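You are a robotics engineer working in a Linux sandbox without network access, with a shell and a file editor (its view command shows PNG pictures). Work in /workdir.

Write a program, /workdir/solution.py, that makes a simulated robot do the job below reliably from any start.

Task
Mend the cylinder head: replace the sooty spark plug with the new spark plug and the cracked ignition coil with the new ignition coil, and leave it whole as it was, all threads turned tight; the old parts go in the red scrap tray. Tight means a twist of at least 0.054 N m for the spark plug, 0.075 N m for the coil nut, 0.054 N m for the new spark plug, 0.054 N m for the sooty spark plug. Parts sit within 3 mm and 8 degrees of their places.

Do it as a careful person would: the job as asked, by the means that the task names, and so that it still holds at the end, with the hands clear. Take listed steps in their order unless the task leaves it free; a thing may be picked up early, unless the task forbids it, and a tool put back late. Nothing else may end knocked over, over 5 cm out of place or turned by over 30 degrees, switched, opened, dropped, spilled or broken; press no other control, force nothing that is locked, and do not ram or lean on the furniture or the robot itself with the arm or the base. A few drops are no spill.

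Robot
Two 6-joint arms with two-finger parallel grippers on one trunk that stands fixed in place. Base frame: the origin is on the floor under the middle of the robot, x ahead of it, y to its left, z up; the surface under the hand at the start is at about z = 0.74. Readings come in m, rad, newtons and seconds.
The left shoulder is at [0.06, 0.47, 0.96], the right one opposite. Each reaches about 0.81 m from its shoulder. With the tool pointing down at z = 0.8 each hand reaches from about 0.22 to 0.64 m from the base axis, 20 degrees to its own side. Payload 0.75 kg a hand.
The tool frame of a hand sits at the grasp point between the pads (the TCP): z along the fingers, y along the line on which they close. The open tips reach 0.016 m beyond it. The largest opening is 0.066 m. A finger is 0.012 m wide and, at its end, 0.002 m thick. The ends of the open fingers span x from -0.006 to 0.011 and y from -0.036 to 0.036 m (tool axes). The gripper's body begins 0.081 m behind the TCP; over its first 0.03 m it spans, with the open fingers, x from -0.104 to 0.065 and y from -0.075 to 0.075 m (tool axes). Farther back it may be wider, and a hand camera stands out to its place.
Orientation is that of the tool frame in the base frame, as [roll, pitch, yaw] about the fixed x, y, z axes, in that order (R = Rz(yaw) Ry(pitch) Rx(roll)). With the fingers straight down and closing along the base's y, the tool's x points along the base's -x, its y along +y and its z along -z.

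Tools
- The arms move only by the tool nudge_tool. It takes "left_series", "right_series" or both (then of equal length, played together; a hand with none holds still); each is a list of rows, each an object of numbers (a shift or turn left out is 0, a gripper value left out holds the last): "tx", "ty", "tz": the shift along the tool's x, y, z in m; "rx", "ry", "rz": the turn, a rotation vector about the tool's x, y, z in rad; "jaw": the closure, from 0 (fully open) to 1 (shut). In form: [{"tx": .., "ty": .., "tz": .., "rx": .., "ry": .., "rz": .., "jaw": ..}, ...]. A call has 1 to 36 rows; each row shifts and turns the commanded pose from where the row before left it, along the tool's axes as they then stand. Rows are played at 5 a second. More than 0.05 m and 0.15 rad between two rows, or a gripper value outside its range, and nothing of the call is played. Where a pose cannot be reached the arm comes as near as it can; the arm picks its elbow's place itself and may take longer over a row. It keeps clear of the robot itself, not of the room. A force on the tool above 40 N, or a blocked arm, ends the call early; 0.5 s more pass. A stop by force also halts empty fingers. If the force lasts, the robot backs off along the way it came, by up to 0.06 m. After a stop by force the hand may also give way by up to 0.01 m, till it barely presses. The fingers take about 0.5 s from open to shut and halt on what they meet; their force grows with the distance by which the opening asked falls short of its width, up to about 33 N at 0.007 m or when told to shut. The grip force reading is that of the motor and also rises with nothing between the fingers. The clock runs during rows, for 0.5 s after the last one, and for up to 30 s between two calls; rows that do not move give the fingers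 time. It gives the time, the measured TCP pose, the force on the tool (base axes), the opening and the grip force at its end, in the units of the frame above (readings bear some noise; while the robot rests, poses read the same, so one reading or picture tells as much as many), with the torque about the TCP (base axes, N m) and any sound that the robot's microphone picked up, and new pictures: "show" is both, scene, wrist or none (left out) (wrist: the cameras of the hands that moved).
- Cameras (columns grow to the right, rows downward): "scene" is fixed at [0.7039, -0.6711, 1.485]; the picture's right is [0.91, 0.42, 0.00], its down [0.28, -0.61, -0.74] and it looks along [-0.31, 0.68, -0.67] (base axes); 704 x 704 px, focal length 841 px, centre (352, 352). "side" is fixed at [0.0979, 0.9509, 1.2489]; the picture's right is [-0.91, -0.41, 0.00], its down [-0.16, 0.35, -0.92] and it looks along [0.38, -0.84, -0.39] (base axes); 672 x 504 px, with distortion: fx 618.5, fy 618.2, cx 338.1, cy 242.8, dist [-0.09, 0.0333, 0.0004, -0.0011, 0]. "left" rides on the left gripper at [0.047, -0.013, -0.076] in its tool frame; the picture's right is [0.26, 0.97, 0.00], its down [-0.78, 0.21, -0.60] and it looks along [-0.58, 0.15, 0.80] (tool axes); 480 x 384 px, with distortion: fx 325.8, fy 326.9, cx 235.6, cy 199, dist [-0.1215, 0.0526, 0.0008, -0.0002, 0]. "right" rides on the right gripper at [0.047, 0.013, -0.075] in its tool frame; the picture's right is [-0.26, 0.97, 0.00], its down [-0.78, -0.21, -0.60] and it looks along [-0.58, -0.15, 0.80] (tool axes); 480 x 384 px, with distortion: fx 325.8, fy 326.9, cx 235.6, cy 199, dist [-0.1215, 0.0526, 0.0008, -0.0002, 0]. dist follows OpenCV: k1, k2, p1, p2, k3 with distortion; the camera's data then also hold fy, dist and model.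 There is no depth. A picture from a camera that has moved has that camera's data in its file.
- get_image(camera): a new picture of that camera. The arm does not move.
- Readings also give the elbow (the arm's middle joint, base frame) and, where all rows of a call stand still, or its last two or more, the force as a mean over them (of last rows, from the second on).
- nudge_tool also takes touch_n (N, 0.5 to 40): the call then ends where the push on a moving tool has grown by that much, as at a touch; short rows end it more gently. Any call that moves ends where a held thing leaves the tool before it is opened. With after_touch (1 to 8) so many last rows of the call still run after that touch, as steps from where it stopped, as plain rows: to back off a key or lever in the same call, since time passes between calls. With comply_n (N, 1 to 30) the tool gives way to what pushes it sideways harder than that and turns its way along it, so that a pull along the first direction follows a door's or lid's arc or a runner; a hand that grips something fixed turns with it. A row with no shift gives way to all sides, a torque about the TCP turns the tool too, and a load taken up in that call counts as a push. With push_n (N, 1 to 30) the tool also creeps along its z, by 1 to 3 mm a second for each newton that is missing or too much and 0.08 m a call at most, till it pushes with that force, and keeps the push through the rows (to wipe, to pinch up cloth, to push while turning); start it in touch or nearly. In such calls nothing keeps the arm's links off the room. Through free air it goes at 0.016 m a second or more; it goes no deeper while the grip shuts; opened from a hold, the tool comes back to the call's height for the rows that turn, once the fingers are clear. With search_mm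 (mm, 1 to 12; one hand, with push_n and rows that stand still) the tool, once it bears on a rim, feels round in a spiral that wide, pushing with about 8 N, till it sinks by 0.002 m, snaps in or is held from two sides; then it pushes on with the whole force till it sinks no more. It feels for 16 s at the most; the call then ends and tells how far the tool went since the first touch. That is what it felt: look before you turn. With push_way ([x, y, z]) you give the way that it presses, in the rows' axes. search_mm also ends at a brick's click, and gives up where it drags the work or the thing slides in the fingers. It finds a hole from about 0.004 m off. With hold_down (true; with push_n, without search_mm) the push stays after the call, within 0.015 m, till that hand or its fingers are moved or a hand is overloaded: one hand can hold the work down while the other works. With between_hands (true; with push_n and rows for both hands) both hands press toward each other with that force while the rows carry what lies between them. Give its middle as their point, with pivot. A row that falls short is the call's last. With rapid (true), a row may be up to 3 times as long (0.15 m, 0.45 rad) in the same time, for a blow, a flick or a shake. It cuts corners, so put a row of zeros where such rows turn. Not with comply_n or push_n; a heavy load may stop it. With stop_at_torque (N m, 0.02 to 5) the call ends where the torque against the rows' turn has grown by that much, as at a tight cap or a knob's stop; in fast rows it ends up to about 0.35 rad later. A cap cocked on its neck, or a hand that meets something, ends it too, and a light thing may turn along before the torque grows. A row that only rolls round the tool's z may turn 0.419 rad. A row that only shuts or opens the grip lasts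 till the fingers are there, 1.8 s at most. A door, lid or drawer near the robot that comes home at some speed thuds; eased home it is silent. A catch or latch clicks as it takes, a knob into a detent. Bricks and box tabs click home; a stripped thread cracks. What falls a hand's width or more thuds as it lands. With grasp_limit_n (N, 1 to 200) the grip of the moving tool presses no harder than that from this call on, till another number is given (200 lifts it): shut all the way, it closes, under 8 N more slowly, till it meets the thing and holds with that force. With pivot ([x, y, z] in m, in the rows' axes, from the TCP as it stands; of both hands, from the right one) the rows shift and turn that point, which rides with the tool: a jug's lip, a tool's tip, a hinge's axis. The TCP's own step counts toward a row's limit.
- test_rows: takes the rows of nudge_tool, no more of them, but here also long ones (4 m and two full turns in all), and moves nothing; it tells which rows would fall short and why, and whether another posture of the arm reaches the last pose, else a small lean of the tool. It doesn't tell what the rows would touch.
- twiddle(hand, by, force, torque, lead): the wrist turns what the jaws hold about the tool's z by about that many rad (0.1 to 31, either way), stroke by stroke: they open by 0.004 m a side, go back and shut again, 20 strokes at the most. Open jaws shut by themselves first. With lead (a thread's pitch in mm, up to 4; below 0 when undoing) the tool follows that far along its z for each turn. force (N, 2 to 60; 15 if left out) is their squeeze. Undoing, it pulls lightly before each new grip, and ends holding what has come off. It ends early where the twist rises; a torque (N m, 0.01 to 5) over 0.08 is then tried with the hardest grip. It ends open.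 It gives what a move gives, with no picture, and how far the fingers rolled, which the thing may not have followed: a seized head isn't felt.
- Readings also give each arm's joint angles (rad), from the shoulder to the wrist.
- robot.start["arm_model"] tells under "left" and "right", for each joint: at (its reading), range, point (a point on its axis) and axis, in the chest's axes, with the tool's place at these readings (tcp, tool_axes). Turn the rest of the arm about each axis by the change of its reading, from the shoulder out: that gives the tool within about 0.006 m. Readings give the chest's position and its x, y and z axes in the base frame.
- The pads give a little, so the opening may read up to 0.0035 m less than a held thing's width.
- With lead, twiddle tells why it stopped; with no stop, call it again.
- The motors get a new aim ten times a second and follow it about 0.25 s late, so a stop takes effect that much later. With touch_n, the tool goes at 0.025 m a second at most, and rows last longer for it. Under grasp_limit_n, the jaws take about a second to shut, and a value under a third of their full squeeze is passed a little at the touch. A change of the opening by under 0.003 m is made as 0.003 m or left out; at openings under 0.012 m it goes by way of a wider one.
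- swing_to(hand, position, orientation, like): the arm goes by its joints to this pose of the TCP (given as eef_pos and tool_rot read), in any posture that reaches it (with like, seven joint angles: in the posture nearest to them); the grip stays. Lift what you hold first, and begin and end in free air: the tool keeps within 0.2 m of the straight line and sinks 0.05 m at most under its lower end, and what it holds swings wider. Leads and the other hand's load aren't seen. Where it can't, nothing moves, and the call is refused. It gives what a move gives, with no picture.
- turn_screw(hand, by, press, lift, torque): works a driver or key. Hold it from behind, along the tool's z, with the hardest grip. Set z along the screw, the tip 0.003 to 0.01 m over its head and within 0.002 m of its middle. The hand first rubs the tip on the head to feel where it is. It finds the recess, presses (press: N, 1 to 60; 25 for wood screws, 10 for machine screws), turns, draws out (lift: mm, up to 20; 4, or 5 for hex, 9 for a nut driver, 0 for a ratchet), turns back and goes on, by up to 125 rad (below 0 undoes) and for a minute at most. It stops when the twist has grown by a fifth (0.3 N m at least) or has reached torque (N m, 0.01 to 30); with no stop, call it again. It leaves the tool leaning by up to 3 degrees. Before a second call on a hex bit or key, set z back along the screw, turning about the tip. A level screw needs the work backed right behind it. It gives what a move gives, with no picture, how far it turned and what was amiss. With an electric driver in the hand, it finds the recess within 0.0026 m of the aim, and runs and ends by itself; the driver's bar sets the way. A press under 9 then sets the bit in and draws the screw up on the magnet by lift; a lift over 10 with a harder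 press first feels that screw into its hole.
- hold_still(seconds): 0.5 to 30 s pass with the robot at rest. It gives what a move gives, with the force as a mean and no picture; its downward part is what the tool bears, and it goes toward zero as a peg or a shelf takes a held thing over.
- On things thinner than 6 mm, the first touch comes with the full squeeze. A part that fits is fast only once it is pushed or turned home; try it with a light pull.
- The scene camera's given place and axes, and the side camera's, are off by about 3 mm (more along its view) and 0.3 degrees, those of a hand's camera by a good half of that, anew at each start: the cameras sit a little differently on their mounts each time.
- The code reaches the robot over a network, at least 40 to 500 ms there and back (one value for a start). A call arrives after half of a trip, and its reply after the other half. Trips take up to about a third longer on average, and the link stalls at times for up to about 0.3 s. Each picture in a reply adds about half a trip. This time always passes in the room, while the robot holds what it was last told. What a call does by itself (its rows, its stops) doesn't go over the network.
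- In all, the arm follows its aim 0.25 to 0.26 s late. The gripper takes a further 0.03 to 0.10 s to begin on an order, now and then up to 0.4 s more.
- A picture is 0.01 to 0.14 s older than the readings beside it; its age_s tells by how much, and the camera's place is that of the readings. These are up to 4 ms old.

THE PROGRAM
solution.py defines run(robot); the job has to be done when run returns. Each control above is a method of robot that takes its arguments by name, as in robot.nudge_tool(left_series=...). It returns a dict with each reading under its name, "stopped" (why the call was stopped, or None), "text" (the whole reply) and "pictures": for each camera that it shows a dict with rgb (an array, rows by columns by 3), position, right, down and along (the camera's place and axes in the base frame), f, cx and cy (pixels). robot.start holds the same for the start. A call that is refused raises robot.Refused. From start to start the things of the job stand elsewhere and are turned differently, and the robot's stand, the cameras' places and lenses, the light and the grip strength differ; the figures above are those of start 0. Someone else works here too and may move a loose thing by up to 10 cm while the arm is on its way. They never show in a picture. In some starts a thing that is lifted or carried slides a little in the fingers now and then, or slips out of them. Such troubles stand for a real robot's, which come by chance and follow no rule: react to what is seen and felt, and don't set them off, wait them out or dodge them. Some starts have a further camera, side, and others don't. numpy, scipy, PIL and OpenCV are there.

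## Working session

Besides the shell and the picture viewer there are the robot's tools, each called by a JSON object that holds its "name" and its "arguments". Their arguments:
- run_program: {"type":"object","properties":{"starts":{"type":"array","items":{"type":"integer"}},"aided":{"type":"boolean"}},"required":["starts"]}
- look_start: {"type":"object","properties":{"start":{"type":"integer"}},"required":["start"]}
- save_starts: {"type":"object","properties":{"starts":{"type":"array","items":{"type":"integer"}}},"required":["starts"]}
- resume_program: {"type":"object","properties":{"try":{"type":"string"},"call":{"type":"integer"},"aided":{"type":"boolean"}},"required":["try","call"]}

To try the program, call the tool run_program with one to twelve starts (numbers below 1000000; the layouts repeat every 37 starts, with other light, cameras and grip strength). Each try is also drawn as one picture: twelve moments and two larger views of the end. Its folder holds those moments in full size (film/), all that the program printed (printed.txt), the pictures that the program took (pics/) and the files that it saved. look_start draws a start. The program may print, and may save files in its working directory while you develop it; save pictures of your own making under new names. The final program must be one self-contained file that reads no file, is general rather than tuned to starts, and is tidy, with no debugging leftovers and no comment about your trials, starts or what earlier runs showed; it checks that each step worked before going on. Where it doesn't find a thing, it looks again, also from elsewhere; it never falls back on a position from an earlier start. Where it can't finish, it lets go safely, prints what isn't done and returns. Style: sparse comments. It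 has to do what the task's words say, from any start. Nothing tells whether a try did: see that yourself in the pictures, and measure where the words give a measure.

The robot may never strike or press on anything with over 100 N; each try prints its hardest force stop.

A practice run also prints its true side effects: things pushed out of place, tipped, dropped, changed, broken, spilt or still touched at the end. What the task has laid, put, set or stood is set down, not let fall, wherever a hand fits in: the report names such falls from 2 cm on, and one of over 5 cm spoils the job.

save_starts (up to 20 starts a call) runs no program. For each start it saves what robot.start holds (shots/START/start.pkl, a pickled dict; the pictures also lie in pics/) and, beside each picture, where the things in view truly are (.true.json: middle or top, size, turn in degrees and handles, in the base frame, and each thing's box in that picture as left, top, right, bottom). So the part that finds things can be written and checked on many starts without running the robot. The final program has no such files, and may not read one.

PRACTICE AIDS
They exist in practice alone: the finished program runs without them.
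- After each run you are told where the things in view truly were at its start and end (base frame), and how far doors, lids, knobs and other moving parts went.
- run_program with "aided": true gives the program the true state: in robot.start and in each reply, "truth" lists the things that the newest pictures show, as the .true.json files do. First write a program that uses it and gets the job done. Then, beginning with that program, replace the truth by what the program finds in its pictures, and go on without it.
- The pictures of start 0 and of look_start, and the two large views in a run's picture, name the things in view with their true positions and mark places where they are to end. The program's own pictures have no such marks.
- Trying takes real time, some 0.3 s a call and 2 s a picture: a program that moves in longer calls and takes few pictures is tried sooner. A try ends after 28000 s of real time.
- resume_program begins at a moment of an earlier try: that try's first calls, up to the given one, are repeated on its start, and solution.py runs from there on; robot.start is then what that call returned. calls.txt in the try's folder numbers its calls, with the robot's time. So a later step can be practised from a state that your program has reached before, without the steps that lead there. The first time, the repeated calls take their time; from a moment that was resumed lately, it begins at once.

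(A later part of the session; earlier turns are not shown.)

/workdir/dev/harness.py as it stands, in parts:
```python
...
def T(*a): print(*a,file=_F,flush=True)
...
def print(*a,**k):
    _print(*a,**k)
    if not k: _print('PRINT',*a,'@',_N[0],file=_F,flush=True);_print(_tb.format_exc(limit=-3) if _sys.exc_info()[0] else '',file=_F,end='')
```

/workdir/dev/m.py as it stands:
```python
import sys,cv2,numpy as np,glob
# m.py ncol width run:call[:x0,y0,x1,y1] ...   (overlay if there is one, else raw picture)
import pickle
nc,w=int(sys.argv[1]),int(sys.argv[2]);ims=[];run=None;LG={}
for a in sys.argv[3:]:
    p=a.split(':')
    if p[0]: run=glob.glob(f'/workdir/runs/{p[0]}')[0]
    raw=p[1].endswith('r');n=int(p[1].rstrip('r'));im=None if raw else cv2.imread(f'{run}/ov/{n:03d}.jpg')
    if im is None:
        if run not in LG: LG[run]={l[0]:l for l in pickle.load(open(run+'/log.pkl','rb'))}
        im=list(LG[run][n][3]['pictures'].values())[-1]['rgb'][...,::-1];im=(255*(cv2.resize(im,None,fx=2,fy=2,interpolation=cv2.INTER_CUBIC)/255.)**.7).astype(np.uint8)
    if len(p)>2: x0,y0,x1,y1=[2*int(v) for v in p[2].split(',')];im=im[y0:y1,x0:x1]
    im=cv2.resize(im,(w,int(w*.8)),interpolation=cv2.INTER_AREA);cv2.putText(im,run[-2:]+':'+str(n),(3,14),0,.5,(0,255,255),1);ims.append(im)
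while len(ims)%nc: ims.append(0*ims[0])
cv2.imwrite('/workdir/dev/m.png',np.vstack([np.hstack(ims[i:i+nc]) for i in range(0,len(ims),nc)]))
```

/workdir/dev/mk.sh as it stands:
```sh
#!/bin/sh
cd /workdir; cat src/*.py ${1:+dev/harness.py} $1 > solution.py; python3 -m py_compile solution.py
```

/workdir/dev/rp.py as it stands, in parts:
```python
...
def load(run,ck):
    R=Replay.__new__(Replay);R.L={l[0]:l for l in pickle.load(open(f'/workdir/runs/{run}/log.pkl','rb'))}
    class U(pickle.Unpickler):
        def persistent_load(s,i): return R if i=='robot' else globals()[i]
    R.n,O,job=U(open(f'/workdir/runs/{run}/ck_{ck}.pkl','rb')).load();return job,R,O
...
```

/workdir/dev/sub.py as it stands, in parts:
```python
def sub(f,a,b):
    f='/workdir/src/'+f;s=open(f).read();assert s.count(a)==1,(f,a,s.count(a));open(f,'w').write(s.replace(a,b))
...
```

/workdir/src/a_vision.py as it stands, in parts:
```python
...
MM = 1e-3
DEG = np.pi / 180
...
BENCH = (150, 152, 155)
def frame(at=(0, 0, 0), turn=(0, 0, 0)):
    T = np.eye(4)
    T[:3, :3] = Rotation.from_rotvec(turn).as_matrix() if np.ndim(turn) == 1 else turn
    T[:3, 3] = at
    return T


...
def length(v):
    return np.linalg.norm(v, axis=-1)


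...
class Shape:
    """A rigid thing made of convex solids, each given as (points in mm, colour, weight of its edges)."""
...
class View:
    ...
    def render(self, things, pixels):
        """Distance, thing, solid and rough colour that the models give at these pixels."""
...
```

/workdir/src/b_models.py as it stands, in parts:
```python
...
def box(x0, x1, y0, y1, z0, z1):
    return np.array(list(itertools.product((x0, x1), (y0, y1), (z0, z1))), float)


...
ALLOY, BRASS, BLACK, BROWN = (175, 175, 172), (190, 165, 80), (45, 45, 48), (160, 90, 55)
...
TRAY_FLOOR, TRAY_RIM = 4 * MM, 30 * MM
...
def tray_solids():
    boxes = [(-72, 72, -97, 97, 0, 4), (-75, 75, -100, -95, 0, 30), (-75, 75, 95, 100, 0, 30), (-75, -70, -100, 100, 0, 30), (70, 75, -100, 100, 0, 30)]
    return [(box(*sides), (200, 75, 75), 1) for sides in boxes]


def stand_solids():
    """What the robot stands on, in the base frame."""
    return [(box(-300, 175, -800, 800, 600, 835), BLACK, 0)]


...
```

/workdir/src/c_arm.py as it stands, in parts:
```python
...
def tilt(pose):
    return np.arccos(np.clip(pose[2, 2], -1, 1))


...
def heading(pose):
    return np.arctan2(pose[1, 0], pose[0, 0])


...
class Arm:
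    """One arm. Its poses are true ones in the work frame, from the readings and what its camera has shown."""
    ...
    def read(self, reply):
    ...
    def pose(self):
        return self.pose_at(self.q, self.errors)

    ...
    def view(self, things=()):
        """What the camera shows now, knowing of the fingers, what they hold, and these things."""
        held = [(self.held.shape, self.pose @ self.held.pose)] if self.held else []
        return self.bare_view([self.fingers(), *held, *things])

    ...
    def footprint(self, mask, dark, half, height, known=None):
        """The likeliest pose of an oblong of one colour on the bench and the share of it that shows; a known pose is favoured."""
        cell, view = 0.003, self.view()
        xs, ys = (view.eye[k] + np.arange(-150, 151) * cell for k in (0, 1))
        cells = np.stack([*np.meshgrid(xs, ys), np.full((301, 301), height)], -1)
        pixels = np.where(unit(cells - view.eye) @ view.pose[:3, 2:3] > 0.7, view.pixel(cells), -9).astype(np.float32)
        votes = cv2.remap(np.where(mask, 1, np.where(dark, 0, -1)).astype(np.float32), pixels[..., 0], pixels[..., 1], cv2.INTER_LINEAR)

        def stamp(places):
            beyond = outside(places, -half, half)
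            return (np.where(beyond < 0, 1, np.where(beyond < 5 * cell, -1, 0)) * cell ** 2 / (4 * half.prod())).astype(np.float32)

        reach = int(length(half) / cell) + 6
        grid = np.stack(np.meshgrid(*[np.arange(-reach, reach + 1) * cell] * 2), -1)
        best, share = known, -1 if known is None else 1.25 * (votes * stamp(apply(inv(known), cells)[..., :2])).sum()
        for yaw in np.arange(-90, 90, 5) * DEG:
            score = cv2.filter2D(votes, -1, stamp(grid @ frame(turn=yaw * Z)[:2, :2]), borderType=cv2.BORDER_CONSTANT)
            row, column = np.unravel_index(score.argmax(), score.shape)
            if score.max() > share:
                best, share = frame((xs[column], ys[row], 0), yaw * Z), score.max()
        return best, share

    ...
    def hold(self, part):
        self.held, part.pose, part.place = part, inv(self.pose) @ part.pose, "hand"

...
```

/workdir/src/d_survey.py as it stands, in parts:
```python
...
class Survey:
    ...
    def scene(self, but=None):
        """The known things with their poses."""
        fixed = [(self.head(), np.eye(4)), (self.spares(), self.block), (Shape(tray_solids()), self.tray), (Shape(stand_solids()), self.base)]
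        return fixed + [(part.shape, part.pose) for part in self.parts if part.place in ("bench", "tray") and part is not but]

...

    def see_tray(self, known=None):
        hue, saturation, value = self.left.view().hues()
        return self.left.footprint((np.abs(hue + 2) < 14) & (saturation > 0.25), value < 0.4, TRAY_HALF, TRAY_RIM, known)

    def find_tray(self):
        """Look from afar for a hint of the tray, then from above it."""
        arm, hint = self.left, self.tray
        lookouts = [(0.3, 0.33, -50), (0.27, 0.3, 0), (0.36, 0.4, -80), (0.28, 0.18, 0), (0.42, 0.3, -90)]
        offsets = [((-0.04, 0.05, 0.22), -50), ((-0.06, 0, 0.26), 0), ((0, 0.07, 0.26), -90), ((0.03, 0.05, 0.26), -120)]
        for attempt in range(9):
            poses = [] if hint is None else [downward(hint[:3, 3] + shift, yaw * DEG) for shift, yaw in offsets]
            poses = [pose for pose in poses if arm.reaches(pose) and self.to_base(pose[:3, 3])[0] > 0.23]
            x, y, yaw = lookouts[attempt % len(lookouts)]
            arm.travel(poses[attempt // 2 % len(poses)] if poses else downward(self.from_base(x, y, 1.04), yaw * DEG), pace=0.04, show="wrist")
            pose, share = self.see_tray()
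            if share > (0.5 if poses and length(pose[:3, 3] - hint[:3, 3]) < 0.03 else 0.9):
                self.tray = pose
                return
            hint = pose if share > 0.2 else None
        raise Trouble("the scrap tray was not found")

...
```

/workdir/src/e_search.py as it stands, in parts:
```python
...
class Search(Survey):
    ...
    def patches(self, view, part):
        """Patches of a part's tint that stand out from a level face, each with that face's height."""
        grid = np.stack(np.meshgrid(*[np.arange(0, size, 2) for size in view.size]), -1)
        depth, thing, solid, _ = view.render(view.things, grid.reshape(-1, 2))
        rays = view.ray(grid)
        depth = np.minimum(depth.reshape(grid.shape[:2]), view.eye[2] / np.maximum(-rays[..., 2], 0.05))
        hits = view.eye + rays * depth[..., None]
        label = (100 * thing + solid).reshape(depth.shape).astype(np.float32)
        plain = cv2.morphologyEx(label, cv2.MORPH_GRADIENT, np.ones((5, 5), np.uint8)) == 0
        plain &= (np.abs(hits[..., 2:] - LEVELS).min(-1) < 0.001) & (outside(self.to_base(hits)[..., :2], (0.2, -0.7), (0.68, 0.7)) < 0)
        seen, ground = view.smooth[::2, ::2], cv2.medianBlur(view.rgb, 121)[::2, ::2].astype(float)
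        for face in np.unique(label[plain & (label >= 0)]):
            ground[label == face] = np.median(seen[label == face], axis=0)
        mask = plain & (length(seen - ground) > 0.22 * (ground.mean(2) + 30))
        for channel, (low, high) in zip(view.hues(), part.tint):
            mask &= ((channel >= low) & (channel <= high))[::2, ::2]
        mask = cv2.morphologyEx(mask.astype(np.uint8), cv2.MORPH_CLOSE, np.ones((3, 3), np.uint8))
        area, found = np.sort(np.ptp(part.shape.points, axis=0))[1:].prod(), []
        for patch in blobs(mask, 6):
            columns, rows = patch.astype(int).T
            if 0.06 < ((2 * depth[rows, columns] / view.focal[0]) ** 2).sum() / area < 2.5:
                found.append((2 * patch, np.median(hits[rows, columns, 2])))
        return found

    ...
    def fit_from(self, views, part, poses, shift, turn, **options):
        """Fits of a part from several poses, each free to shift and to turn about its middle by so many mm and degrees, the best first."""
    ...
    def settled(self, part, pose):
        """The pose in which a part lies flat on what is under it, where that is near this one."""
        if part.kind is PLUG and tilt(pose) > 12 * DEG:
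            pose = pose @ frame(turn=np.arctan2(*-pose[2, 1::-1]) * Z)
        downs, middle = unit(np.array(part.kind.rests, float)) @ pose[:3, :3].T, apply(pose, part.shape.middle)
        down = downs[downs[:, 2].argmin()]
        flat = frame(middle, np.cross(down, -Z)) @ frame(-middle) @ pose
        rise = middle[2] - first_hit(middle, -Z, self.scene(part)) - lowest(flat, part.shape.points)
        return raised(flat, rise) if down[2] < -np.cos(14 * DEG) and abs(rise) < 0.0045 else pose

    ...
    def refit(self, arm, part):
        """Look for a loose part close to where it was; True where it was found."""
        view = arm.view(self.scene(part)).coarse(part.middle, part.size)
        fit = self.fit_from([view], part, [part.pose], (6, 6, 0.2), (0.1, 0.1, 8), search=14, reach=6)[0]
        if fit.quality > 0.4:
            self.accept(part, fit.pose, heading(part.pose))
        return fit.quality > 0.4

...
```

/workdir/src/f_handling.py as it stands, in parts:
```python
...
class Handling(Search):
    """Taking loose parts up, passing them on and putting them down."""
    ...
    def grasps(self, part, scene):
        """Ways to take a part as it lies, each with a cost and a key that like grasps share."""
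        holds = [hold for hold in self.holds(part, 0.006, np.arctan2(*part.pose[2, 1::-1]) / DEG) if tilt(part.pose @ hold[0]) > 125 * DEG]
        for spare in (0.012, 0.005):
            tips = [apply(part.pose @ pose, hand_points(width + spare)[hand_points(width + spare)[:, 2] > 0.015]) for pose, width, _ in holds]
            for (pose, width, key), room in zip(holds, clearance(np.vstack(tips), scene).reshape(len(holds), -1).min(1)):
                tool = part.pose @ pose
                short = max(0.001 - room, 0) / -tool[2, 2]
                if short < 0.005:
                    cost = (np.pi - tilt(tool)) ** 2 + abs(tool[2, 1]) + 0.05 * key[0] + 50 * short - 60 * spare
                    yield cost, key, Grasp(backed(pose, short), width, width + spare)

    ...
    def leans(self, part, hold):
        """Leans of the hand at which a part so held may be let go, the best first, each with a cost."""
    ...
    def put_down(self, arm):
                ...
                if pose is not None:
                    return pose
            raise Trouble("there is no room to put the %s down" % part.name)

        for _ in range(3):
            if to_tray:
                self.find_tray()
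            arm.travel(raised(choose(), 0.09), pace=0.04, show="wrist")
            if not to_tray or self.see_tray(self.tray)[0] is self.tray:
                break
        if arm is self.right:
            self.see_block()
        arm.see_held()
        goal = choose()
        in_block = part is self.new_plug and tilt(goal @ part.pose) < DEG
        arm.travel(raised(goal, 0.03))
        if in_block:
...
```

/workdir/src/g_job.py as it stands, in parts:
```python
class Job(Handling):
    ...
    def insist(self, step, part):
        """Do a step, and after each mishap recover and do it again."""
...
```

```bash
cd /workdir; python3 - <<'E'
import pickle,glob
s=pickle.load(open('runs/019_start401/start.pkl','rb'))
for t in s['truth']: print({k:v for k,v in t.items() if k not in('box','handles')})
E
grep -n " L<" runs/01[789]*/trace.txt | grep '#' | sed 's/ [0-9]*r g.* L</ L</' | cut -c1-150 | head -20; sed -n '/^#88 /,/^#91 /p' runs/019_start401/trace.txt | cut -c1-150; python3 dev/m.py 3 400 019_start401:89r :90r :94r
```

```text
{'name': 'cylinder head', 'centre': [0.405, -0.055, 0.814], 'size': [0.284, 0.204, 0.148], 'yaw': -90.0, 'tilt': 0, 'foot_top_z': [0.74, 0.888]}
{'name': 'spark plug', 'centre': [0.383, 0.027, 0.834], 'size': [0.016, 0.015, 0.072], 'yaw': -90.0, 'tilt': 0, 'foot_top_z': [0.798, 0.87]}
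{'name': 'ignition coil', 'centre': [0.378, 0.024, 0.871], 'size': [0.057, 0.072, 0.067], 'yaw': -90.0, 'tilt': 0, 'foot_top_z': [0.837, 0.904]}
{'name': 'coil nut', 'centre': [0.352, 0.005, 0.886], 'size': [0.017, 0.017, 0.01], 'yaw': -90.0, 'tilt': 0, 'foot_top_z': [0.881, 0.891]}
{'name': 'spark plug', 'centre': [0.383, -0.055, 0.834], 'size': [0.016, 0.015, 0.072], 'yaw': -90.0, 'tilt': 0, 'foot_top_z': [0.798, 0.87]}
{'name': 'ignition coil', 'centre': [0.378, -0.058, 0.871], 'size': [0.057, 0.072, 0.067], 'yaw': -90.0, 'tilt': 0, 'foot_top_z': [0.837, 0.904]}
{'name': 'coil nut', 'centre': [0.352, -0.077, 0.886], 'size': [0.017, 0.017, 0.01], 'yaw': -90.0, 'tilt': 0, 'foot_top_z': [0.881, 0.891]}
{'name': 'new spark plug', 'centre': [0.449, -0.273, 0.781], 'size': [0.016, 0.015, 0.072], 'yaw': -103.0, 'tilt': 0, 'foot_top_z': [0.745, 0.817]}
{'name': 'new ignition coil', 'centre': [0.429, -0.337, 0.778], 'size': [0.057, 0.072, 0.067], 'yaw': -103.0, 'tilt': 0, 'foot_top_z': [0.745, 0.812]}
{'name': 'coil nut', 'centre': [0.352, -0.159, 0.886], 'size': [0.017, 0.017, 0.01], 'yaw': -90.0, 'tilt': 0, 'foot_top_z': [0.881, 0.891]}
{'name': 'sooty spark plug', 'centre': [0.383, -0.137, 0.834], 'size': [0.016, 0.015, 0.072], 'yaw': -90.0, 'tilt': 0, 'foot_top_z': [0.798, 0.87]}
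{'name': 'cracked ignition coil', 'centre': [0.378, -0.14, 0.871], 'size': [0.057, 0.072, 0.067], 'yaw': -90.0, 'tilt': 0, 'foot_top_z': [0.837, 0.904]}
{'name': 'red scrap tray', 'top': [0.34, 0.225, 0.744], 'size': [0.194, 0.144], 'yaw': -90.0}
{'name': 'spares block', 'centre': [0.441, -0.308, 0.754], 'size': [0.13, 0.06, 0.028], 'yaw': -103.0, 'tilt': 0, 'foot_top_z': [0.74, 0.768]}
{'name': 'red scrap tray', 'centre': [0.34, 0.225, 0.755], 'size': [0.2, 0.15, 0.03], 'yaw': -90.0, 'tilt': 0, 'foot_top_z': [0.74, 0.77]}
runs/018_start301/trace.txt:2:#1 5s L find_head  L<244,431,133 y-101 t0>
runs/018_start302/trace.txt:18:#8 19s R tie  L<248,265,133 y-91 t0>
runs/018_start303/trace.txt:40:#16 43s L tie  L<271,446,133 y-85 t0>
runs/018_start308/trace.txt:2:#1 5s L find_head  L<224,429,133 y-78 t0>
runs/018_start311/trace.txt:40:#16 43s L tie  L<252,402,133 y-86 t0>
runs/019_start401/trace.txt:2:#1 5s L find_head  L<179,444,133 y-95 t0>
runs/019_start401/trace.txt:219:#89 326s L look_from  L<235,431,133 y-92 t0>
runs/019_start401/trace.txt:221:#90 332s L look_from  L<255,420,133 y-91 t0>
runs/019_start401/trace.txt:1620:#475 2442s L look_from  11r rapid=True g65.8 F[0 0 0] T0.0 L<259,420,133 y-92 t0>
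runs/019_start401/trace.txt:1622:#476 2448s L look_from  L<273,411,133 y-94 t0>
runs/019_start403/trace.txt:40:#16 44s L tie  L<220,370,133 y-80 t0>
runs/019_start404/trace.txt:39:#11 34s R tie  L<255,284,133 y-89 t0>
runs/019_start405/trace.txt:40:#16 46s L tie  L<231,430,133 y-98 t0>
runs/019_start407/trace.txt:40:#16 42s L tie  L<263,427,133 y-92 t0>
#88 322s R stand_by  15r g66.0 F[ 0  0 -2] T0.03
    at [ -61.9 -301.9  321. ] miss [-2.  -1.5 -0.8] 0.7
#89 326s L look_from  12r g66.0 F[ 2 -1  0] T-0.02 L<235,431,133 y-92 t0>
    at [161.4 421.2 128.2] miss [ 1.6 -4.3  4.3] 0.6
#90 332s L look_from  24r g66.0 F[ 0  0 -1] T0.02 L<255,420,133 y-91 t0>
    at [182.1 439.8 117.8] miss [-2.8 -1.6 -6.1] 1.0
    fit60 n169 q0.87 d [-0.9  1.6 -0.3  0.   0.1  0. ]
    fit_from2 cracked i [[190.9 414.5  19.8] t66 q0.23 n206] [[192.5 402.6  45. ] t68 q0.21 n201]
#91 350s L stand_by  24r g66.0 F[2 0 1] T-0.01
```

View /workdir/runs/019_start401/film.png

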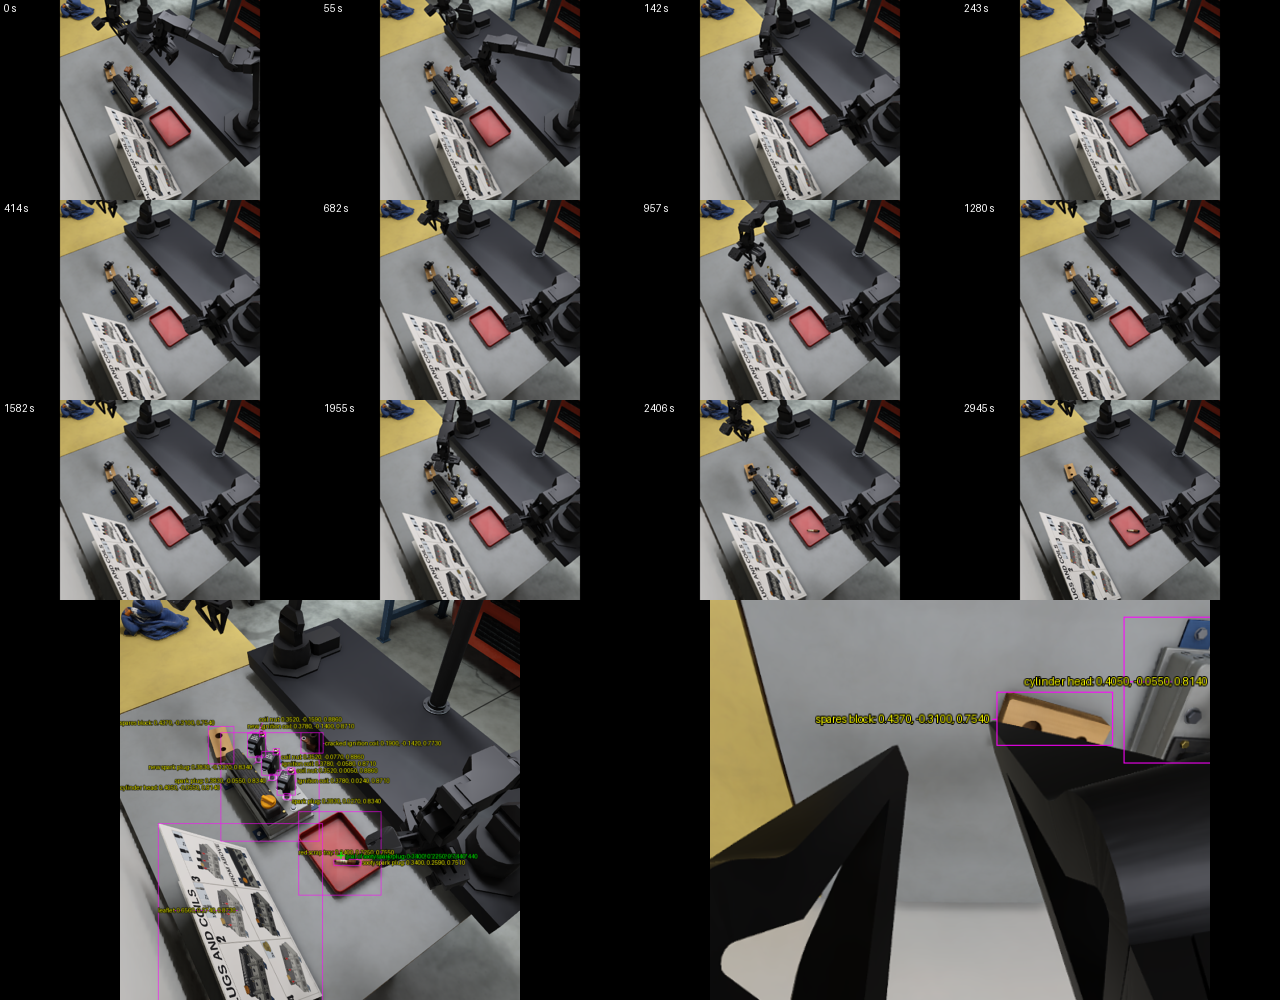

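```bash
cd /workdir; ls shots | head -50 | tr '\n' ' '; ls shots/0 shots/0/pics; python3 - <<'E'
import glob,json,numpy as np
names=set()
for d in sorted(glob.glob('shots/*'),key=lambda s:int(s.split('/')[1])):
    L=H=T=None
    for f in glob.glob(d+'/**/*.true.json',recursive=True):
        j=json.load(open(f));j=j if isinstance(j,list) else j.get('things',j)
        for t in j:
            names.add(t['name'])
            if t['name']=='leaflet':L=t
            if t['name']=='cylinder head':H=t
            if t['name']=='red scrap tray' and 'centre' in t:T=t
    print(d,H and H['centre'][:2],T and T['centre'][:2],L and (L['centre'],L['size'],L['yaw']))
print(names)
E
```

```text
0 1 10 105 11 12 13 14 15 16 17 18 19 2 20 21 22 23 24 25 26 27 28 29 3 30 31 32 33 34 35 36 4 5 6 7 8 9 shots/0:
pics
start.pkl

shots/0/pics:
000_left.json
000_left.png
000_left.true.json
000_right.json
000_right.png
000_right.true.json
000_scene.json
000_scene.png
000_scene.true.json
000_side.json
000_side.png
000_side.true.json
shots/0 [0.455, -0.005] [0.39, 0.275] None
shots/1 [0.405, -0.055] [0.34, 0.225] ([0.618, 0.12, 0.873], [0.42, 0.193, 0.265], -89.0)
shots/2 [0.455, -0.005] [0.39, 0.275] ([0.654, 0.193, 0.873], [0.42, 0.193, 0.265], -81.0)
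shots/3 [0.455, -0.005] [0.39, 0.275] ([0.655, 0.192, 0.873], [0.42, 0.193, 0.265], -82.0)
shots/4 [0.405, -0.005] [0.34, 0.275] ([0.609, 0.326, 0.873], [0.42, 0.193, 0.265], -79.0)
shots/5 [0.405, -0.055] [0.34, 0.225] None
shots/6 [0.455, -0.105] [0.39, 0.175] None
shots/7 [0.405, -0.055] [0.34, 0.225] None
shots/8 [0.405, 0.045] [0.34, 0.325] None
shots/9 [0.455, -0.005] [0.39, 0.275] None
shots/10 [0.405, -0.155] [0.34, 0.125] ([0.637, 0.187, 0.873], [0.42, 0.193, 0.265], -80.0)
shots/11 [0.405, -0.105] [0.34, 0.175] ([0.592, 0.243, 0.873], [0.42, 0.193, 0.265], -83.0)
shots/12 [0.405, -0.055] [0.34, 0.225] ([0.607, 0.292, 0.873], [0.42, 0.193, 0.265], -78.0)
shots/13 [0.405, -0.055] [0.34, 0.225] ([0.65, 0.172, 0.873], [0.42, 0.193, 0.265], -94.0)
shots/14 [0.455, -0.005] [0.39, 0.275] ([0.648, 0.272, 0.873], [0.42, 0.193, 0.265], -76.0)
shots/15 [0.405, -0.055] [0.34, 0.225] None
shots/16 [0.405, -0.055] [0.34, 0.225] ([0.587, 0.195, 0.873], [0.42, 0.193, 0.265], -76.0)
shots/17 [0.405, -0.055] [0.34, 0.225] ([0.583, 0.294, 0.873], [0.42, 0.193, 0.265], -104.0)
shots/18 [0.455, -0.005] [0.39, 0.275] ([0.683, 0.232, 0.873], [0.42, 0.193, 0.265], -93.0)
shots/19 [0.405, -0.055] [0.34, 0.225] ([0.587, 0.293, 0.873], [0.42, 0.193, 0.265], -79.0)
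shots/20 [0.405, -0.055] [0.34, 0.225] ([0.622, 0.136, 0.873], [0.42, 0.193, 0.265], -81.0)
shots/21 [0.405, -0.055] [0.34, 0.225] ([0.629, 0.259, 0.873], [0.42, 0.193, 0.265], -90.0)
shots/22 [0.405, -0.105] [0.34, 0.175] ([0.599, 0.184, 0.873], [0.42, 0.193, 0.265], -74.0)
shots/23 [0.505, -0.055] [0.44, 0.225] ([0.691, 0.271, 0.873], [0.42, 0.193, 0.265], -75.0)
shots/24 [0.455, -0.005] [0.39, 0.275] ([0.662, 0.243, 0.873], [0.42, 0.193, 0.265], -81.0)
shots/25 [0.405, -0.055] [0.34, 0.225] None
shots/26 [0.505, -0.155] [0.44, 0.125] None
shots/27 [0.405, -0.055] [0.34, 0.225] ([0.625, 0.177, 0.873], [0.42, 0.193, 0.265], -79.0)
shots/28 [0.505, -0.055] [0.44, 0.225] None
shots/29 [0.455, -0.055] [0.39, 0.225] None
shots/30 [0.455, -0.005] [0.39, 0.275] ([0.664, 0.211, 0.873], [0.42, 0.193, 0.265], -82.0)
shots/31 [0.405, -0.055] [0.34, 0.225] ([0.562, 0.307, 0.873], [0.42, 0.193, 0.265], -95.0)
shots/32 [0.405, -0.105] [0.34, 0.175] ([0.616, 0.128, 0.873], [0.42, 0.193, 0.265], -89.0)
shots/33 [0.455, -0.005] [0.39, 0.275] ([0.653, 0.283, 0.873], [0.42, 0.193, 0.265], -80.0)
shots/34 [0.505, -0.055] [0.44, 0.225] None
shots/35 [0.455, -0.155] [0.39, 0.125] None
shots/36 [0.455, -0.005] [0.39, 0.275] None
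shots/105 [0.405, -0.055] [0.34, 0.225] ([0.562, 0.307, 0.873], [0.42, 0.193, 0.265], -95.0)
{'new ignition coil', 'red scrap tray', 'sooty spark plug', 'ignition coil', 'spark plug', 'cylinder head', 'cracked ignition coil', 'coil nut', 'new spark plug', 'leaflet', 'spares block'}
```

```bash
cd /workdir; python3 - <<'E'
import glob,json,numpy as np,pickle
R=[]
def add(n,L,H):
    O=np.array(H['centre'][:2])-[.022,.082];c=np.array(L['centre'][:2])-O;a=np.radians(L['yaw']);u=np.array([np.cos(a),np.sin(a)]);v=np.array([-np.sin(a),np.cos(a)])
    R.append((n,*(1e3*np.r_[c+.21*u-.0965*v,c-.21*u-.0965*v]).round()))
for d in sorted(glob.glob('shots/*'),key=lambda s:int(s.split('/')[1])):
    L=H=None
    for f in glob.glob(d+'/**/*.true.json',recursive=True):
        j=json.load(open(f));j=j if isinstance(j,list) else j.get('things',j)
        for t in j:
            if t['name']=='leaflet':L=t
            if t['name']=='cylinder head':H=t
    if L: add(d,L,H)
for r in R: print(r[0],[int(x) for x in r[1:]])
import cv2
ims=[]
for n in (31,17,23,16,5,26):
    ims.append(cv2.resize(cv2.imread(f'shots/{n}/pics/000_scene.png'),(420,420)))
cv2.imwrite('dev/m.png',np.vstack([np.hstack(ims[:3]),np.hstack(ims[3:])]))
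E
```

```text
shots/1 [142, 45, 135, 465]
shots/2 [159, 57, 93, 472]
shots/3 [156, 58, 97, 474]
shots/4 [171, 188, 91, 601]
shots/10 [195, 200, 122, 614]
shots/11 [139, 210, 88, 627]
shots/12 [173, 204, 86, 614]
shots/13 [156, 106, 185, 525]
shots/14 [172, 132, 71, 539]
shots/16 [161, 105, 60, 512]
shots/17 [56, 251, 157, 658]
shots/18 [143, 114, 165, 534]
shots/19 [149, 205, 69, 618]
shots/20 [177, 50, 111, 465]
shots/21 [150, 186, 150, 606]
shots/22 [181, 143, 65, 546]
shots/23 [169, 180, 60, 586]
shots/24 [167, 107, 101, 522]
shots/27 [187, 89, 107, 502]
shots/30 [165, 77, 106, 493]
shots/31 [65, 243, 101, 662]
shots/32 [140, 103, 133, 523]
shots/33 [161, 146, 88, 560]
shots/105 [65, 243, 101, 662]
```

View /workdir/dev/m.png

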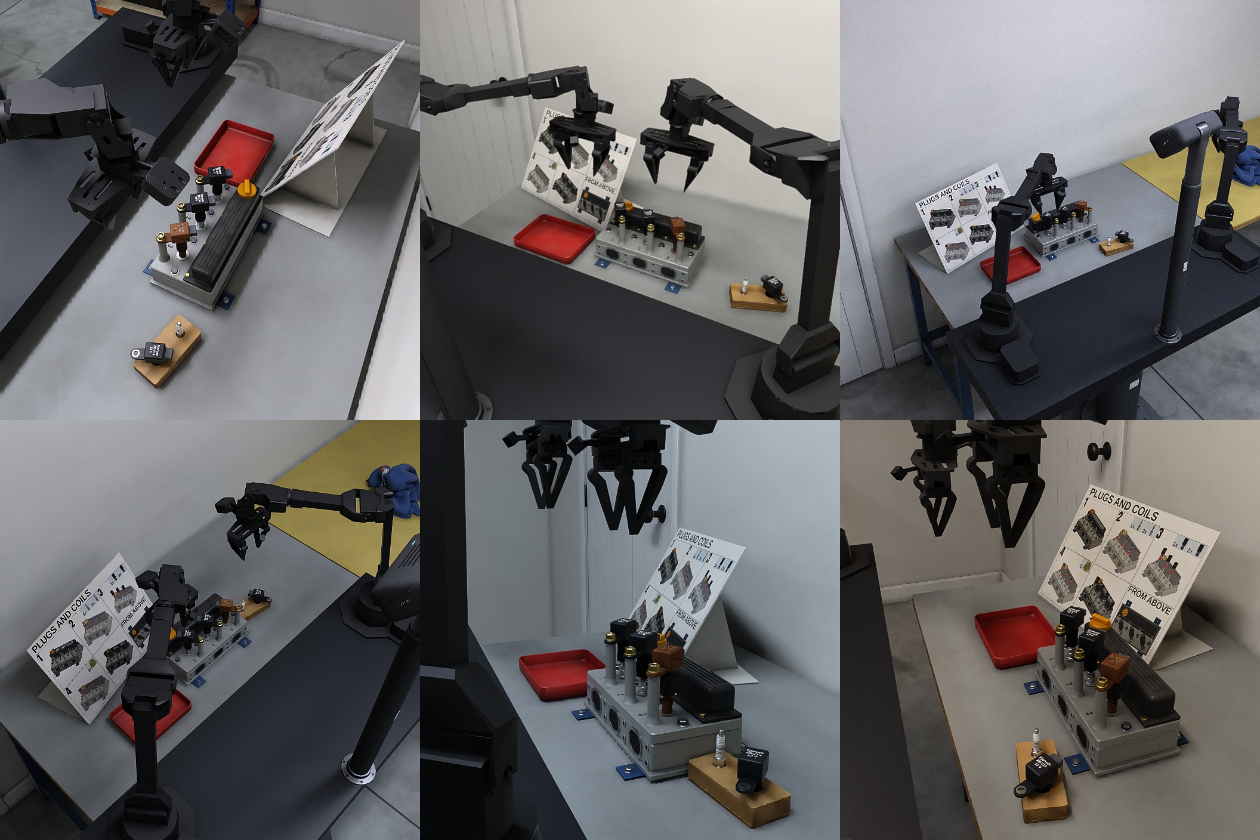

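```bash
cd /workdir; ls runs/019_start401/ov | grep -E "^09[2348]"; python3 - <<'E'
import cv2,numpy as np
r='/workdir/runs/019_start401/ov/'
ims=[cv2.resize(cv2.imread(r+n),(600,480)) for n in ('094a.jpg','094b.jpg')]
cv2.imwrite('/workdir/dev/m.png',np.hstack(ims))
E
cat dev/dry.py | head -60; cat dev/dry_rec.py
```

```text
092.jpg
093.jpg
094.jpg
094a.jpg
094b.jpg
098.jpg
"""kinematic dry run of solution.py with a dummy robot (catches typos)"""
import sys,os,pickle,numpy as np
D='/tmp/dry/'+sys.argv[1];os.makedirs(D,exist_ok=True);os.chdir(D);open('trace.txt','w')
G={'__name__':'sol'};exec(compile(open('/workdir/solution.py').read(),'solution.py','exec'),G);globals().update({k:v for k,v in G.items() if k[0]!='_' and k!='print'})
import json,glob
n=int(sys.argv[1]);start=pickle.load(open(f'/workdir/shots/{n}/start.pkl','rb'))
start['truth']=json.load(open(glob.glob(f'/workdir/shots/{n}/pics/*scene*.true.json')[0]))['things']
O=np.array([t for t in start['truth'] if t['name']=='cylinder head'][0]['centre'])-[.022,.082,.074]
B=[t for f in glob.glob(f'/workdir/shots/{n}/pics/*.true.json') for t in json.load(open(f))['things'] if t['name']=='spares block'];B=B[0] if B else dict(centre=O+[0,-.2,0],yaw=-90);BP=frame((*(B['centre']-O)[:2],0),(B['yaw']+90)*DEG*Z)
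class R:
    class Refused(Exception): pass
    def __init__(s):
        s.start=start;s.r=dict(start,text='',stopped=None);s.k={h:Arm(s,h) for h in('left','right')};s.q={h:a.q for h,a in s.k.items()}
    def get_image(s,camera): return dict(pictures=start['pictures'],text='')
    def nudge_tool(s,rapid=False,**k):
        r=dict(s.r);r['right_mean force']=r['left_mean force']=[0,0,0]
        for h,a in s.k.items():
            rows=k.get(h+'_series')
            if rows is None: continue
            assert 1<=len(rows)<=36,len(rows)
            P=a.forward(s.q[h])[0]
            for w in rows:
                t=np.array([w.get(x,0) for x in('tx','ty','tz','rx','ry','rz')]);m=3 if rapid else 1
                assert length(t[:3])<=.05*m and (length(t[3:])<=.15*m or not t[:5].any() and abs(t[5])<=.419),t
                P=P@frame(t[:3],t[3:]);q=a.inverse(P,s.q[h]);assert q is not None,'reach';s.q[h]=q;r['time_s']+=.2
                if 'jaw' in w: r[h+'_finger_gap']=max(.066*(1-w['jaw']),getattr(s,'w',.013))
            r['time_s']+=.8;r[h+'_eef_pos']=P[:3,3];r[h+'_tool_rot']=Rotation.from_matrix(P[:3,:3]).as_euler('xyz');r[h+'_joint angles']=np.insert(s.q[h],2,0)
        s.r=r;return r
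rb=R()
Arm.play=lambda s,q:np.full(6,1e-6)
def fit(s,view,shape,prior,cov,*a,**k): s.pose,s.cov,s.quality,s.count,s.outlines=prior,cov,.9,999,[]
G['likeness']=lambda *a:1
Fit.__init__=fit
def fh(s): s.left.go(downward((0.3,0.46,1.08),-0.3),pace=0.04,swing=True);s.right.go(downward((0.36,-0.42,1.05)),swing=True);s.right.go(downward((0.34,-0.14,1.05)));s.right.base=frame(-O)
Job.find_head=fh
Arm.footprint=lambda s,m,d,half,h,known=None:(known if known is not None else BP if half[1]<.08 else frame((-.043,.362,0)),.9)
Arm.grips=lambda s,w:True
Job.misgrip=lambda s,p:0
lo=Arm.lower;Arm.lower=lambda s,g,**k:(s.go(g),0)[1]
def press(s,f): s.reply=dict(s.reply,text='snap');return True
Arm.press=press
lf=Job.lifts
def lifts(s):
    if sys._getframe(1).f_code.co_name=='start_thread': return False
    return lf(s)
Job.lifts=lifts
Arm.torque=lambda s:.2
Survey.height_of=lambda s,*a:0
if len(sys.argv)>2: exec(open(sys.argv[2]).read())
run(rb);print('time',rb.r['time_s'])
# exec'd inside dry.py: recovery planning with a fake world
import time,copy
rng=np.random.default_rng(n+int(os.environ.get('SEED',0)))
def settle(part,pose,floor=0):
    if tilt(pose)<(50 if part.kind is NUT else 8)*DEG: down=-Z
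    else:
        d=-pose[2,:3]
        if part.kind is PLUG: down=unit(d*[1,1,0])
        elif part.kind is NUT: down=unit(unit(d*[1,1,0])+.22*Z) if tilt(pose)<135*DEG else Z
        else: down=max((unit(np.array(r,float)) for r in part.kind.rests),key=lambda r:r@d)
    w=pose[:3,:3]@down;ax=np.cross(w,-Z);turn=frame(turn=unit(ax)*np.arccos(np.clip(-w[2],-1,1)))@frame(turn=pose[:3,:3])
    P=frame(apply(pose,part.shape.middle))@turn@frame(-part.shape.middle)
    return raised(P,floor-apply(P,part.shape.points)[:,2].min())
STORY=[]
def locate(s,part):
    if part.kind is PLUG and not part.scrap and length(part.pose[:2,3]-s.in_block(part)[:2,3])<.01 and tilt(part.pose)<.1: part.place='block';STORY.append('block');return
    s.accept(part,settle(part,part.pose));STORY.append(f't{tilt(part.pose)/DEG:.0f}')
    pl,part.place=part.place,'lost'
    for d in ((.36,),(.19,.25,.31)):
        v=next(s.vantages(part.middle,*d),None)
        if v is None: STORY.append(f'NOVANT{d[0]}')
        else: s.look_from(*v,part)
    part.place=pl
Search.locate=locate
Search.refit=lambda s,a,p:True
pk=Handling.pick
def pick(s,arm,part,g): STORY.append(arm.side[0].upper());return pk(s,arm,part,g)
Handling.pick=pick
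def run(robot):
    job=begin(robot)
    for look in (job.find_head, job.survey_head, job.find_block, job.ready_left, job.find_tray): look()
    for trial in range(int(os.environ.get('N',5))):
        k=int(os.environ.get('P',trial%5));part=job.parts[k]
        for p in job.parts: p.place='lost'
        for p in (job.new_plug,job.new_coil)[max(k-2,0):]: p.place='block'
        for a in (job.left,job.right): a.held=None
        while True:
            pose=frame((rng.uniform(-.17,.1),rng.uniform(-.2,.28) if part.scrap else rng.uniform(-.3,.05),0),rng.uniform(0,7)*Z)@resting(part.kind.rests[rng.integers(len(part.kind.rests))])@frame(-part.shape.middle)
            pose=raised(pose,-apply(pose,part.shape.points)[:,2].min());pts=apply(pose,part.shape.points)
            if job.to_base(pts)[:,0].min()>.2 and min(sh.distance(apply(inv(at),pts)).min() for sh,at in job.scene())>.003: break
        gap=min(sh.distance(apply(inv(at),pts)).min() for sh,at in job.scene()[:3])
        part.pose=pose;STORY[:]=[];t=time.process_time();t0=rb.r['time_s']
        try:
            job.recover(part)
            if not part.scrap: job.pick(job.right,part,from_above(part));job.right.held=None
            res='ok'
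        except Trouble as e:
            import traceback;res=(str([(f.name,f.lineno) for f in traceback.extract_tb(e.__traceback__) if f.name=='travel']) if 'reach' in str(e) else '')+'FAIL '+str(e)[-32:]+' '+'>'.join(f.name for f in traceback.extract_tb(e.__traceback__)[1:])[-60:]
        print(n,part.name[:9],job.to_base(apply(pose,part.shape.middle))[:2].round(2).tolist(),f'gap{gap*1e3:.0f}',*STORY,res,f'cpu{time.process_time()-t:.0f} sim{rb.r["time_s"]-t0:.0f}')
```

View /workdir/dev/m.png

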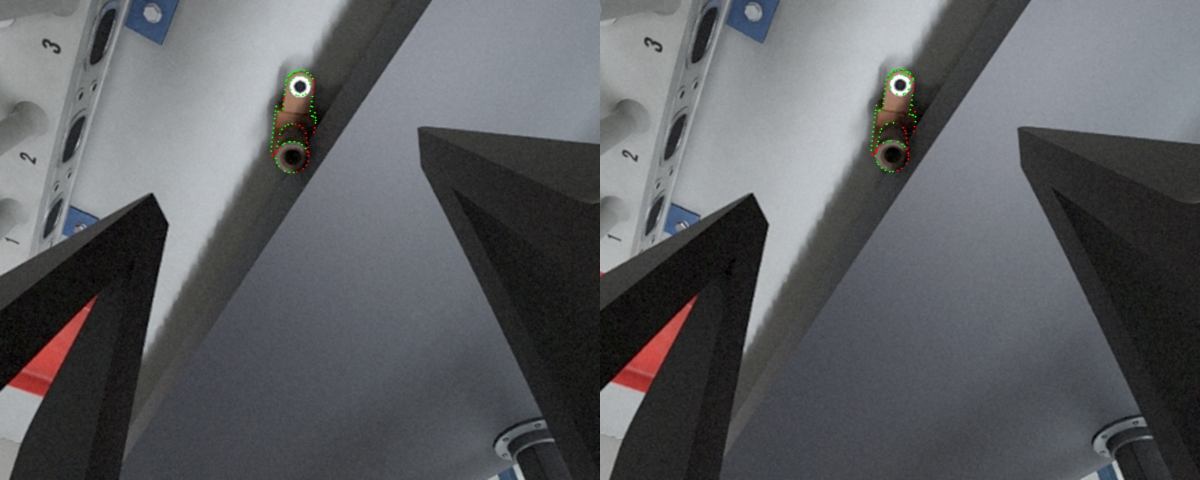

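```bash
cd /workdir; python3 - <<'E'
exec(open('/workdir/dev/sub.py').read())
sub('c_arm.py','''pixels[..., 0], pixels[..., 1], cv2.INTER_LINEAR)

        def stamp''','''pixels[..., 0], pixels[..., 1], cv2.INTER_LINEAR)
        hidden = view.render(view.things[1:], pixels.reshape(-1, 2))[1].reshape(votes.shape) >= 0
        votes *= cv2.dilate(hidden.astype(np.uint8), np.ones((5, 5), np.uint8)) == 0

        def stamp''')
sub('b_models.py','''    return [(box(-300, 175, -800, 800, 600, 835), BLACK, 0)]
''','''    return [(box(-300, 175, -800, 800, 775, 835), BLACK, 0)]


def backdrop_solids():
    """The space behind the head and the tray, where the leaflet leans."""
    foot = np.array([(130, 20, 0), (50, 240, 0), (50, 690, 0), (300, 690, 0), (300, 20, 0)])
    return [(np.vstack([foot, foot + (120, 0, 275)]), BENCH, 0)]
''')
sub('d_survey.py','''(Shape(tray_solids()), self.tray), (Shape(stand_solids()), self.base)]
''','''(Shape(tray_solids()), self.tray), (Shape(stand_solids()), self.base),
                 (Shape(backdrop_solids()), frame(max(self.tray[0, 3] + 0.035, 0) * X))]
''')
sub('e_search.py','(0.2, -0.7), (0.68, 0.7)','(0.18, -0.7), (0.68, 0.7)')
sub('e_search.py','''        fit = self.fit_from([view], part, [part.pose], (6, 6, 0.2), (0.1, 0.1, 8), search=14, reach=6)[0]
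''','''        fits = [self.fit_from([view], part, [part.pose], (6, 6, 0.2), (0.1, 0.1, 8), search=search, reach=6)[0] for search in (0, 14)]
        fit = max(fits, key=lambda fit: fit.quality)
''')
E
cat dev/lib.py; cat dev/ck.py | head -30
```

```text
import pickle,sys
exec(''.join(open('/workdir/src/'+f).read() for f in sorted(__import__('os').listdir('/workdir/src')) if f.endswith('.py')))
np.set_printoptions(precision=3,suppress=True,linewidth=200)
class Fake:
    def __init__(s,n): s.start=pickle.load(open(f'/workdir/shots/{n}/start.pkl','rb'))
exec(open('/workdir/dev/rp.py').read())
import re,ast
def cases(run='018'):
    out=[]
    for d in sorted(glob.glob(f'/workdir/runs/{run}_*')):
        seen={}
        for l in open(d+'/trace.txt'):
            m=re.match(r'LANDED (\w) (.*) from \[(.*?)\] at \[(.*?)\] (\{.*)',l)
            if m:
                k=seen[m[1]]=seen.get(m[1],-1)+1;t=ast.literal_eval(m[5])
                cks=sorted(os.path.basename(f)[3:-4] for f in glob.glob(f'{d}/ck_{m[1]}{k}_*.pkl'))
                out.append(dict(run=os.path.basename(d),id=f'{d[-3:]}{m[1]}{k}',name=m[2],last=np.array(m[3].split(),float)*MM,c=np.array(m[4].split(),float)*MM,tilt=t['tilt'],yaw=t['yaw'],size=t['size'],cks=cks))
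    return out
C={c['id']:c for c in cases()}
def get(id,k):
    c=C[id];ck=[x for x in c['cks'] if x[3]==str(k)]
    if not ck: return None,None,None
    job,R,O=load(c['run'],ck[0]);arm=job.right if ck[0][-1]=='r' else job.left
    return job,arm,[p for p in job.parts if p.name==c['name']][0]
def sheet(ims,nc,w):
    ims=[cv2.resize(i,(w,int(w*.8)),interpolation=cv2.INTER_AREA) for i in ims]
    while len(ims)%nc: ims.append(0*ims[0])
    cv2.imwrite('/workdir/dev/m.png',np.vstack([np.hstack(ims[i:i+nc]) for i in range(0,len(ims),nc)]))
def tag(im,t): cv2.putText(im,t,(6,34),0,1.2,(0,255,255),3);return im
_get=get
def get(id,k):
    j,arm,p=_get(id,k)
    if j:
        for q in j.parts:
            q.size=length(np.ptp(q.shape.points,axis=0));q.hole=q.home;q.foot=q.shape.points[:,2].min()*Z
```

```bash
cd /workdir; cat > dev/t10.py <<'E'
exec(open('/workdir/dev/rp.py').read())
for run,last in(('019_start400',92),('019_start406',115)):
    job,R,O=load(run,'b');arm=job.left;part=job.old_coil
    L=R.L
    # take the state from the log
    tr=[l for l in open(f'/workdir/runs/{run}/trace.txt') if 'plan left' in l][0];print(tr)
    import re
    acc=[l for l in open(f'/workdir/runs/{run}/trace.txt') if 'accept cracked' in l][-1];print(acc)
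    try: 
        o=Arm.footprint
        def f(s,*a):
            p,sh=o(s,*a);print(R.n,p[:2,3]/MM,round(heading(p)/DEG),round(sh,2));return p,sh
        Arm.footprint=f
        def pd(s,a):
            for n in range(R.n+1,R.n+10):
                a.read(L[n][3]);print(n,end=' ');s.see_tray()
            raise KeyError
        Handling.put_down=pd
        job.insist(job.remove,part)
    except KeyError: pass
    Arm.footprint=o
E
python3 dev/t10.py 2>&1 | tail -40
```

```text
    plan left cracked ignition coil 0.9s (array([-6.7, -8.9, -7.9]), array([ -6.9,   1.6, -56.9]), 0.049)

    accept cracked ignition coil bench [-208.6  155.3   14.8] t87 h-102

Mishap: the cracked ignition coil slipped out of the fingers
84 [  23.34  -235.029] 65 0.62
85 [-293.709  327.321] 0 0.49
93 92 [-44.037 360.829] 0 0.33
94 92 [-40.286 359.047] -10 0.17
95 92 [-42.562 360.503] 0 0.25
96 92 [-50.312 361.124] 0 0.4
97 92 [-39.132 360.569] 0 0.38
98 92 [-41.314 362.273] 0 0.25
99 92 [-51.692 362.297] 0 0.19
100 92 [-41.485 360.807] 0 0.25
101 92 [-49.303 361.185] -5 0.38
    plan left cracked ignition coil 1.2s (array([ -6.7,  10. , -13.8]), array([  6.5,  -2.8, -56.9]), 0.049)

    accept cracked ignition coil bench [-148.8   74.9   14.8] t87 h-113

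Mishap: the cracked ignition coil slipped out of the fingers
108 [153.485 134.904] 0 0.4
109 [-117.527  339.742] -5 0.42
116 115 [-44.494 362.252] 0 0.45
117 115 [-45.325 362.376] 0 0.44
118 115 [-48.421 363.814] 0 0.55
119 115 [-52.006 362.996] 0 0.27
120 115 [-40.564 362.383] -5 0.46
121 115 [-45.618 366.615] -5 0.4
122 115 [-35.319 362.164] 0 0.29
123 115 [-62.487 299.832] -35 0.5
124 115 [-43.966 364.528] -5 0.57
```

```bash
cd /workdir; python3 - <<'E'
exec(open('/workdir/dev/sub.py').read())
sub('d_survey.py','''            pose, share = self.see_tray()
            if share > (0.5 if poses and length(pose[:3, 3] - hint[:3, 3]) < 0.03 else 0.9):
''','''            pose, share = self.see_tray()
            expected = poses and length(pose[:3, 3] - hint[:3, 3]) < 0.03
            if share > (0.9 if not expected else 0.3 if arm.held else 0.5):
''')
sub('d_survey.py','''    def see_tray(self, known=None):
''','''    def see_tray(self):
''')
sub('d_survey.py','TRAY_HALF, TRAY_RIM, known)','TRAY_HALF, TRAY_RIM, self.tray)')
sub('f_handling.py','self.see_tray(self.tray)[0] is self.tray','self.see_tray()[0] is self.tray')
sub('e_search.py','np.arctan2(*-pose[2, 1::-1])','np.arctan2(-pose[2, 1], -pose[2, 0])')
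sub('f_handling.py','''        holds = [hold for hold in self.holds(part, 0.006, np.arctan2(*part.pose[2, 1::-1]) / DEG) if tilt(part.pose @ hold[0]) > 125 * DEG]
''','''        level = np.arctan2(part.pose[2, 1], part.pose[2, 0]) / DEG
        holds = [hold for hold in self.holds(part, 0.006, level) if tilt(part.pose @ hold[0]) > 125 * DEG]
''')
E
sh dev/mk.sh dev/x.py; time sh dev/dr.sh 0 8 17 23 26 31; N=10 sh dev/rec.sh 31 23
```

```text
== 0       1 Done;      1 time 501.5999999999882; 
== 8       1 Done;      1 time 507.79999999998796; 
== 17       1 Done;      1 time 501.7999999999882; 
== 23       1 Done;      1 time 500.7999999999883; 
== 26       1 Done;      1 time 500.39999999998827; 
== 31       1 Done;      1 time 500.39999999998827; 
31 coil nut [0.46, -0.41] gap27 t0 R ok cpu1 sim24
31 cracked i [0.33, -0.29] gap49 t180 R ok cpu52 sim68
31 sooty spa [0.22, 0.07] gap50 t0 L ok cpu8 sim53
31 new spark [0.3, -0.42] gap83 t93 R t93 R block R ok cpu12 sim88
31 new ignit [0.33, -0.42] gap61 t68 R t0 R ok cpu4 sim57
31 coil nut [0.31, -0.35] gap70 t0 R ok cpu1 sim27
31 cracked i [0.31, -0.23] gap10 t77 FAIL s where the hands cannot take it recover cpu6 sim13
31 sooty spa [0.23, 0.1] gap26 t0 L ok cpu7 sim48
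31 new spark [0.22, -0.39] gap168 t0 R ok cpu1 sim29
31 new ignit [0.36, -0.3] gap28 t180 R t68 R t0 R ok cpu6 sim101
23 coil nut [0.5, -0.21] gap7 t180 R t102 R t0 R ok cpu8 sim100
23 cracked i [0.37, 0.01] gap3 t87 L ok cpu3 sim51
23 sooty spa [0.41, -0.31] gap61 t0 R ok cpu177 sim60
23 new spark [0.39, -0.3] gap47 t0 R ok cpu1 sim24
23 new ignit [0.49, -0.25] gap31 t180 R t68 R t0 R ok cpu7 sim91
23 coil nut [0.38, -0.38] gap102 t103 R t0 R ok cpu4 sim56
23 cracked i [0.35, -0.02] gap26 t68 L ok cpu3 sim46
23 sooty spa [0.34, 0.08] gap35 t0 L ok cpu7 sim55
23 new spark [0.39, -0.41] gap135 t0 R block R ok cpu7 sim51
23 new ignit [0.32, -0.42] gap100 t87 R t0 R ok cpu4 sim57
real	0m51.575s
user	1m37.074s
sys	0m1.456s
```

```bash
cd /workdir; sh dev/mk.sh dev/xr.py; cp -r src dev/src020
```

```text
(no output)
```

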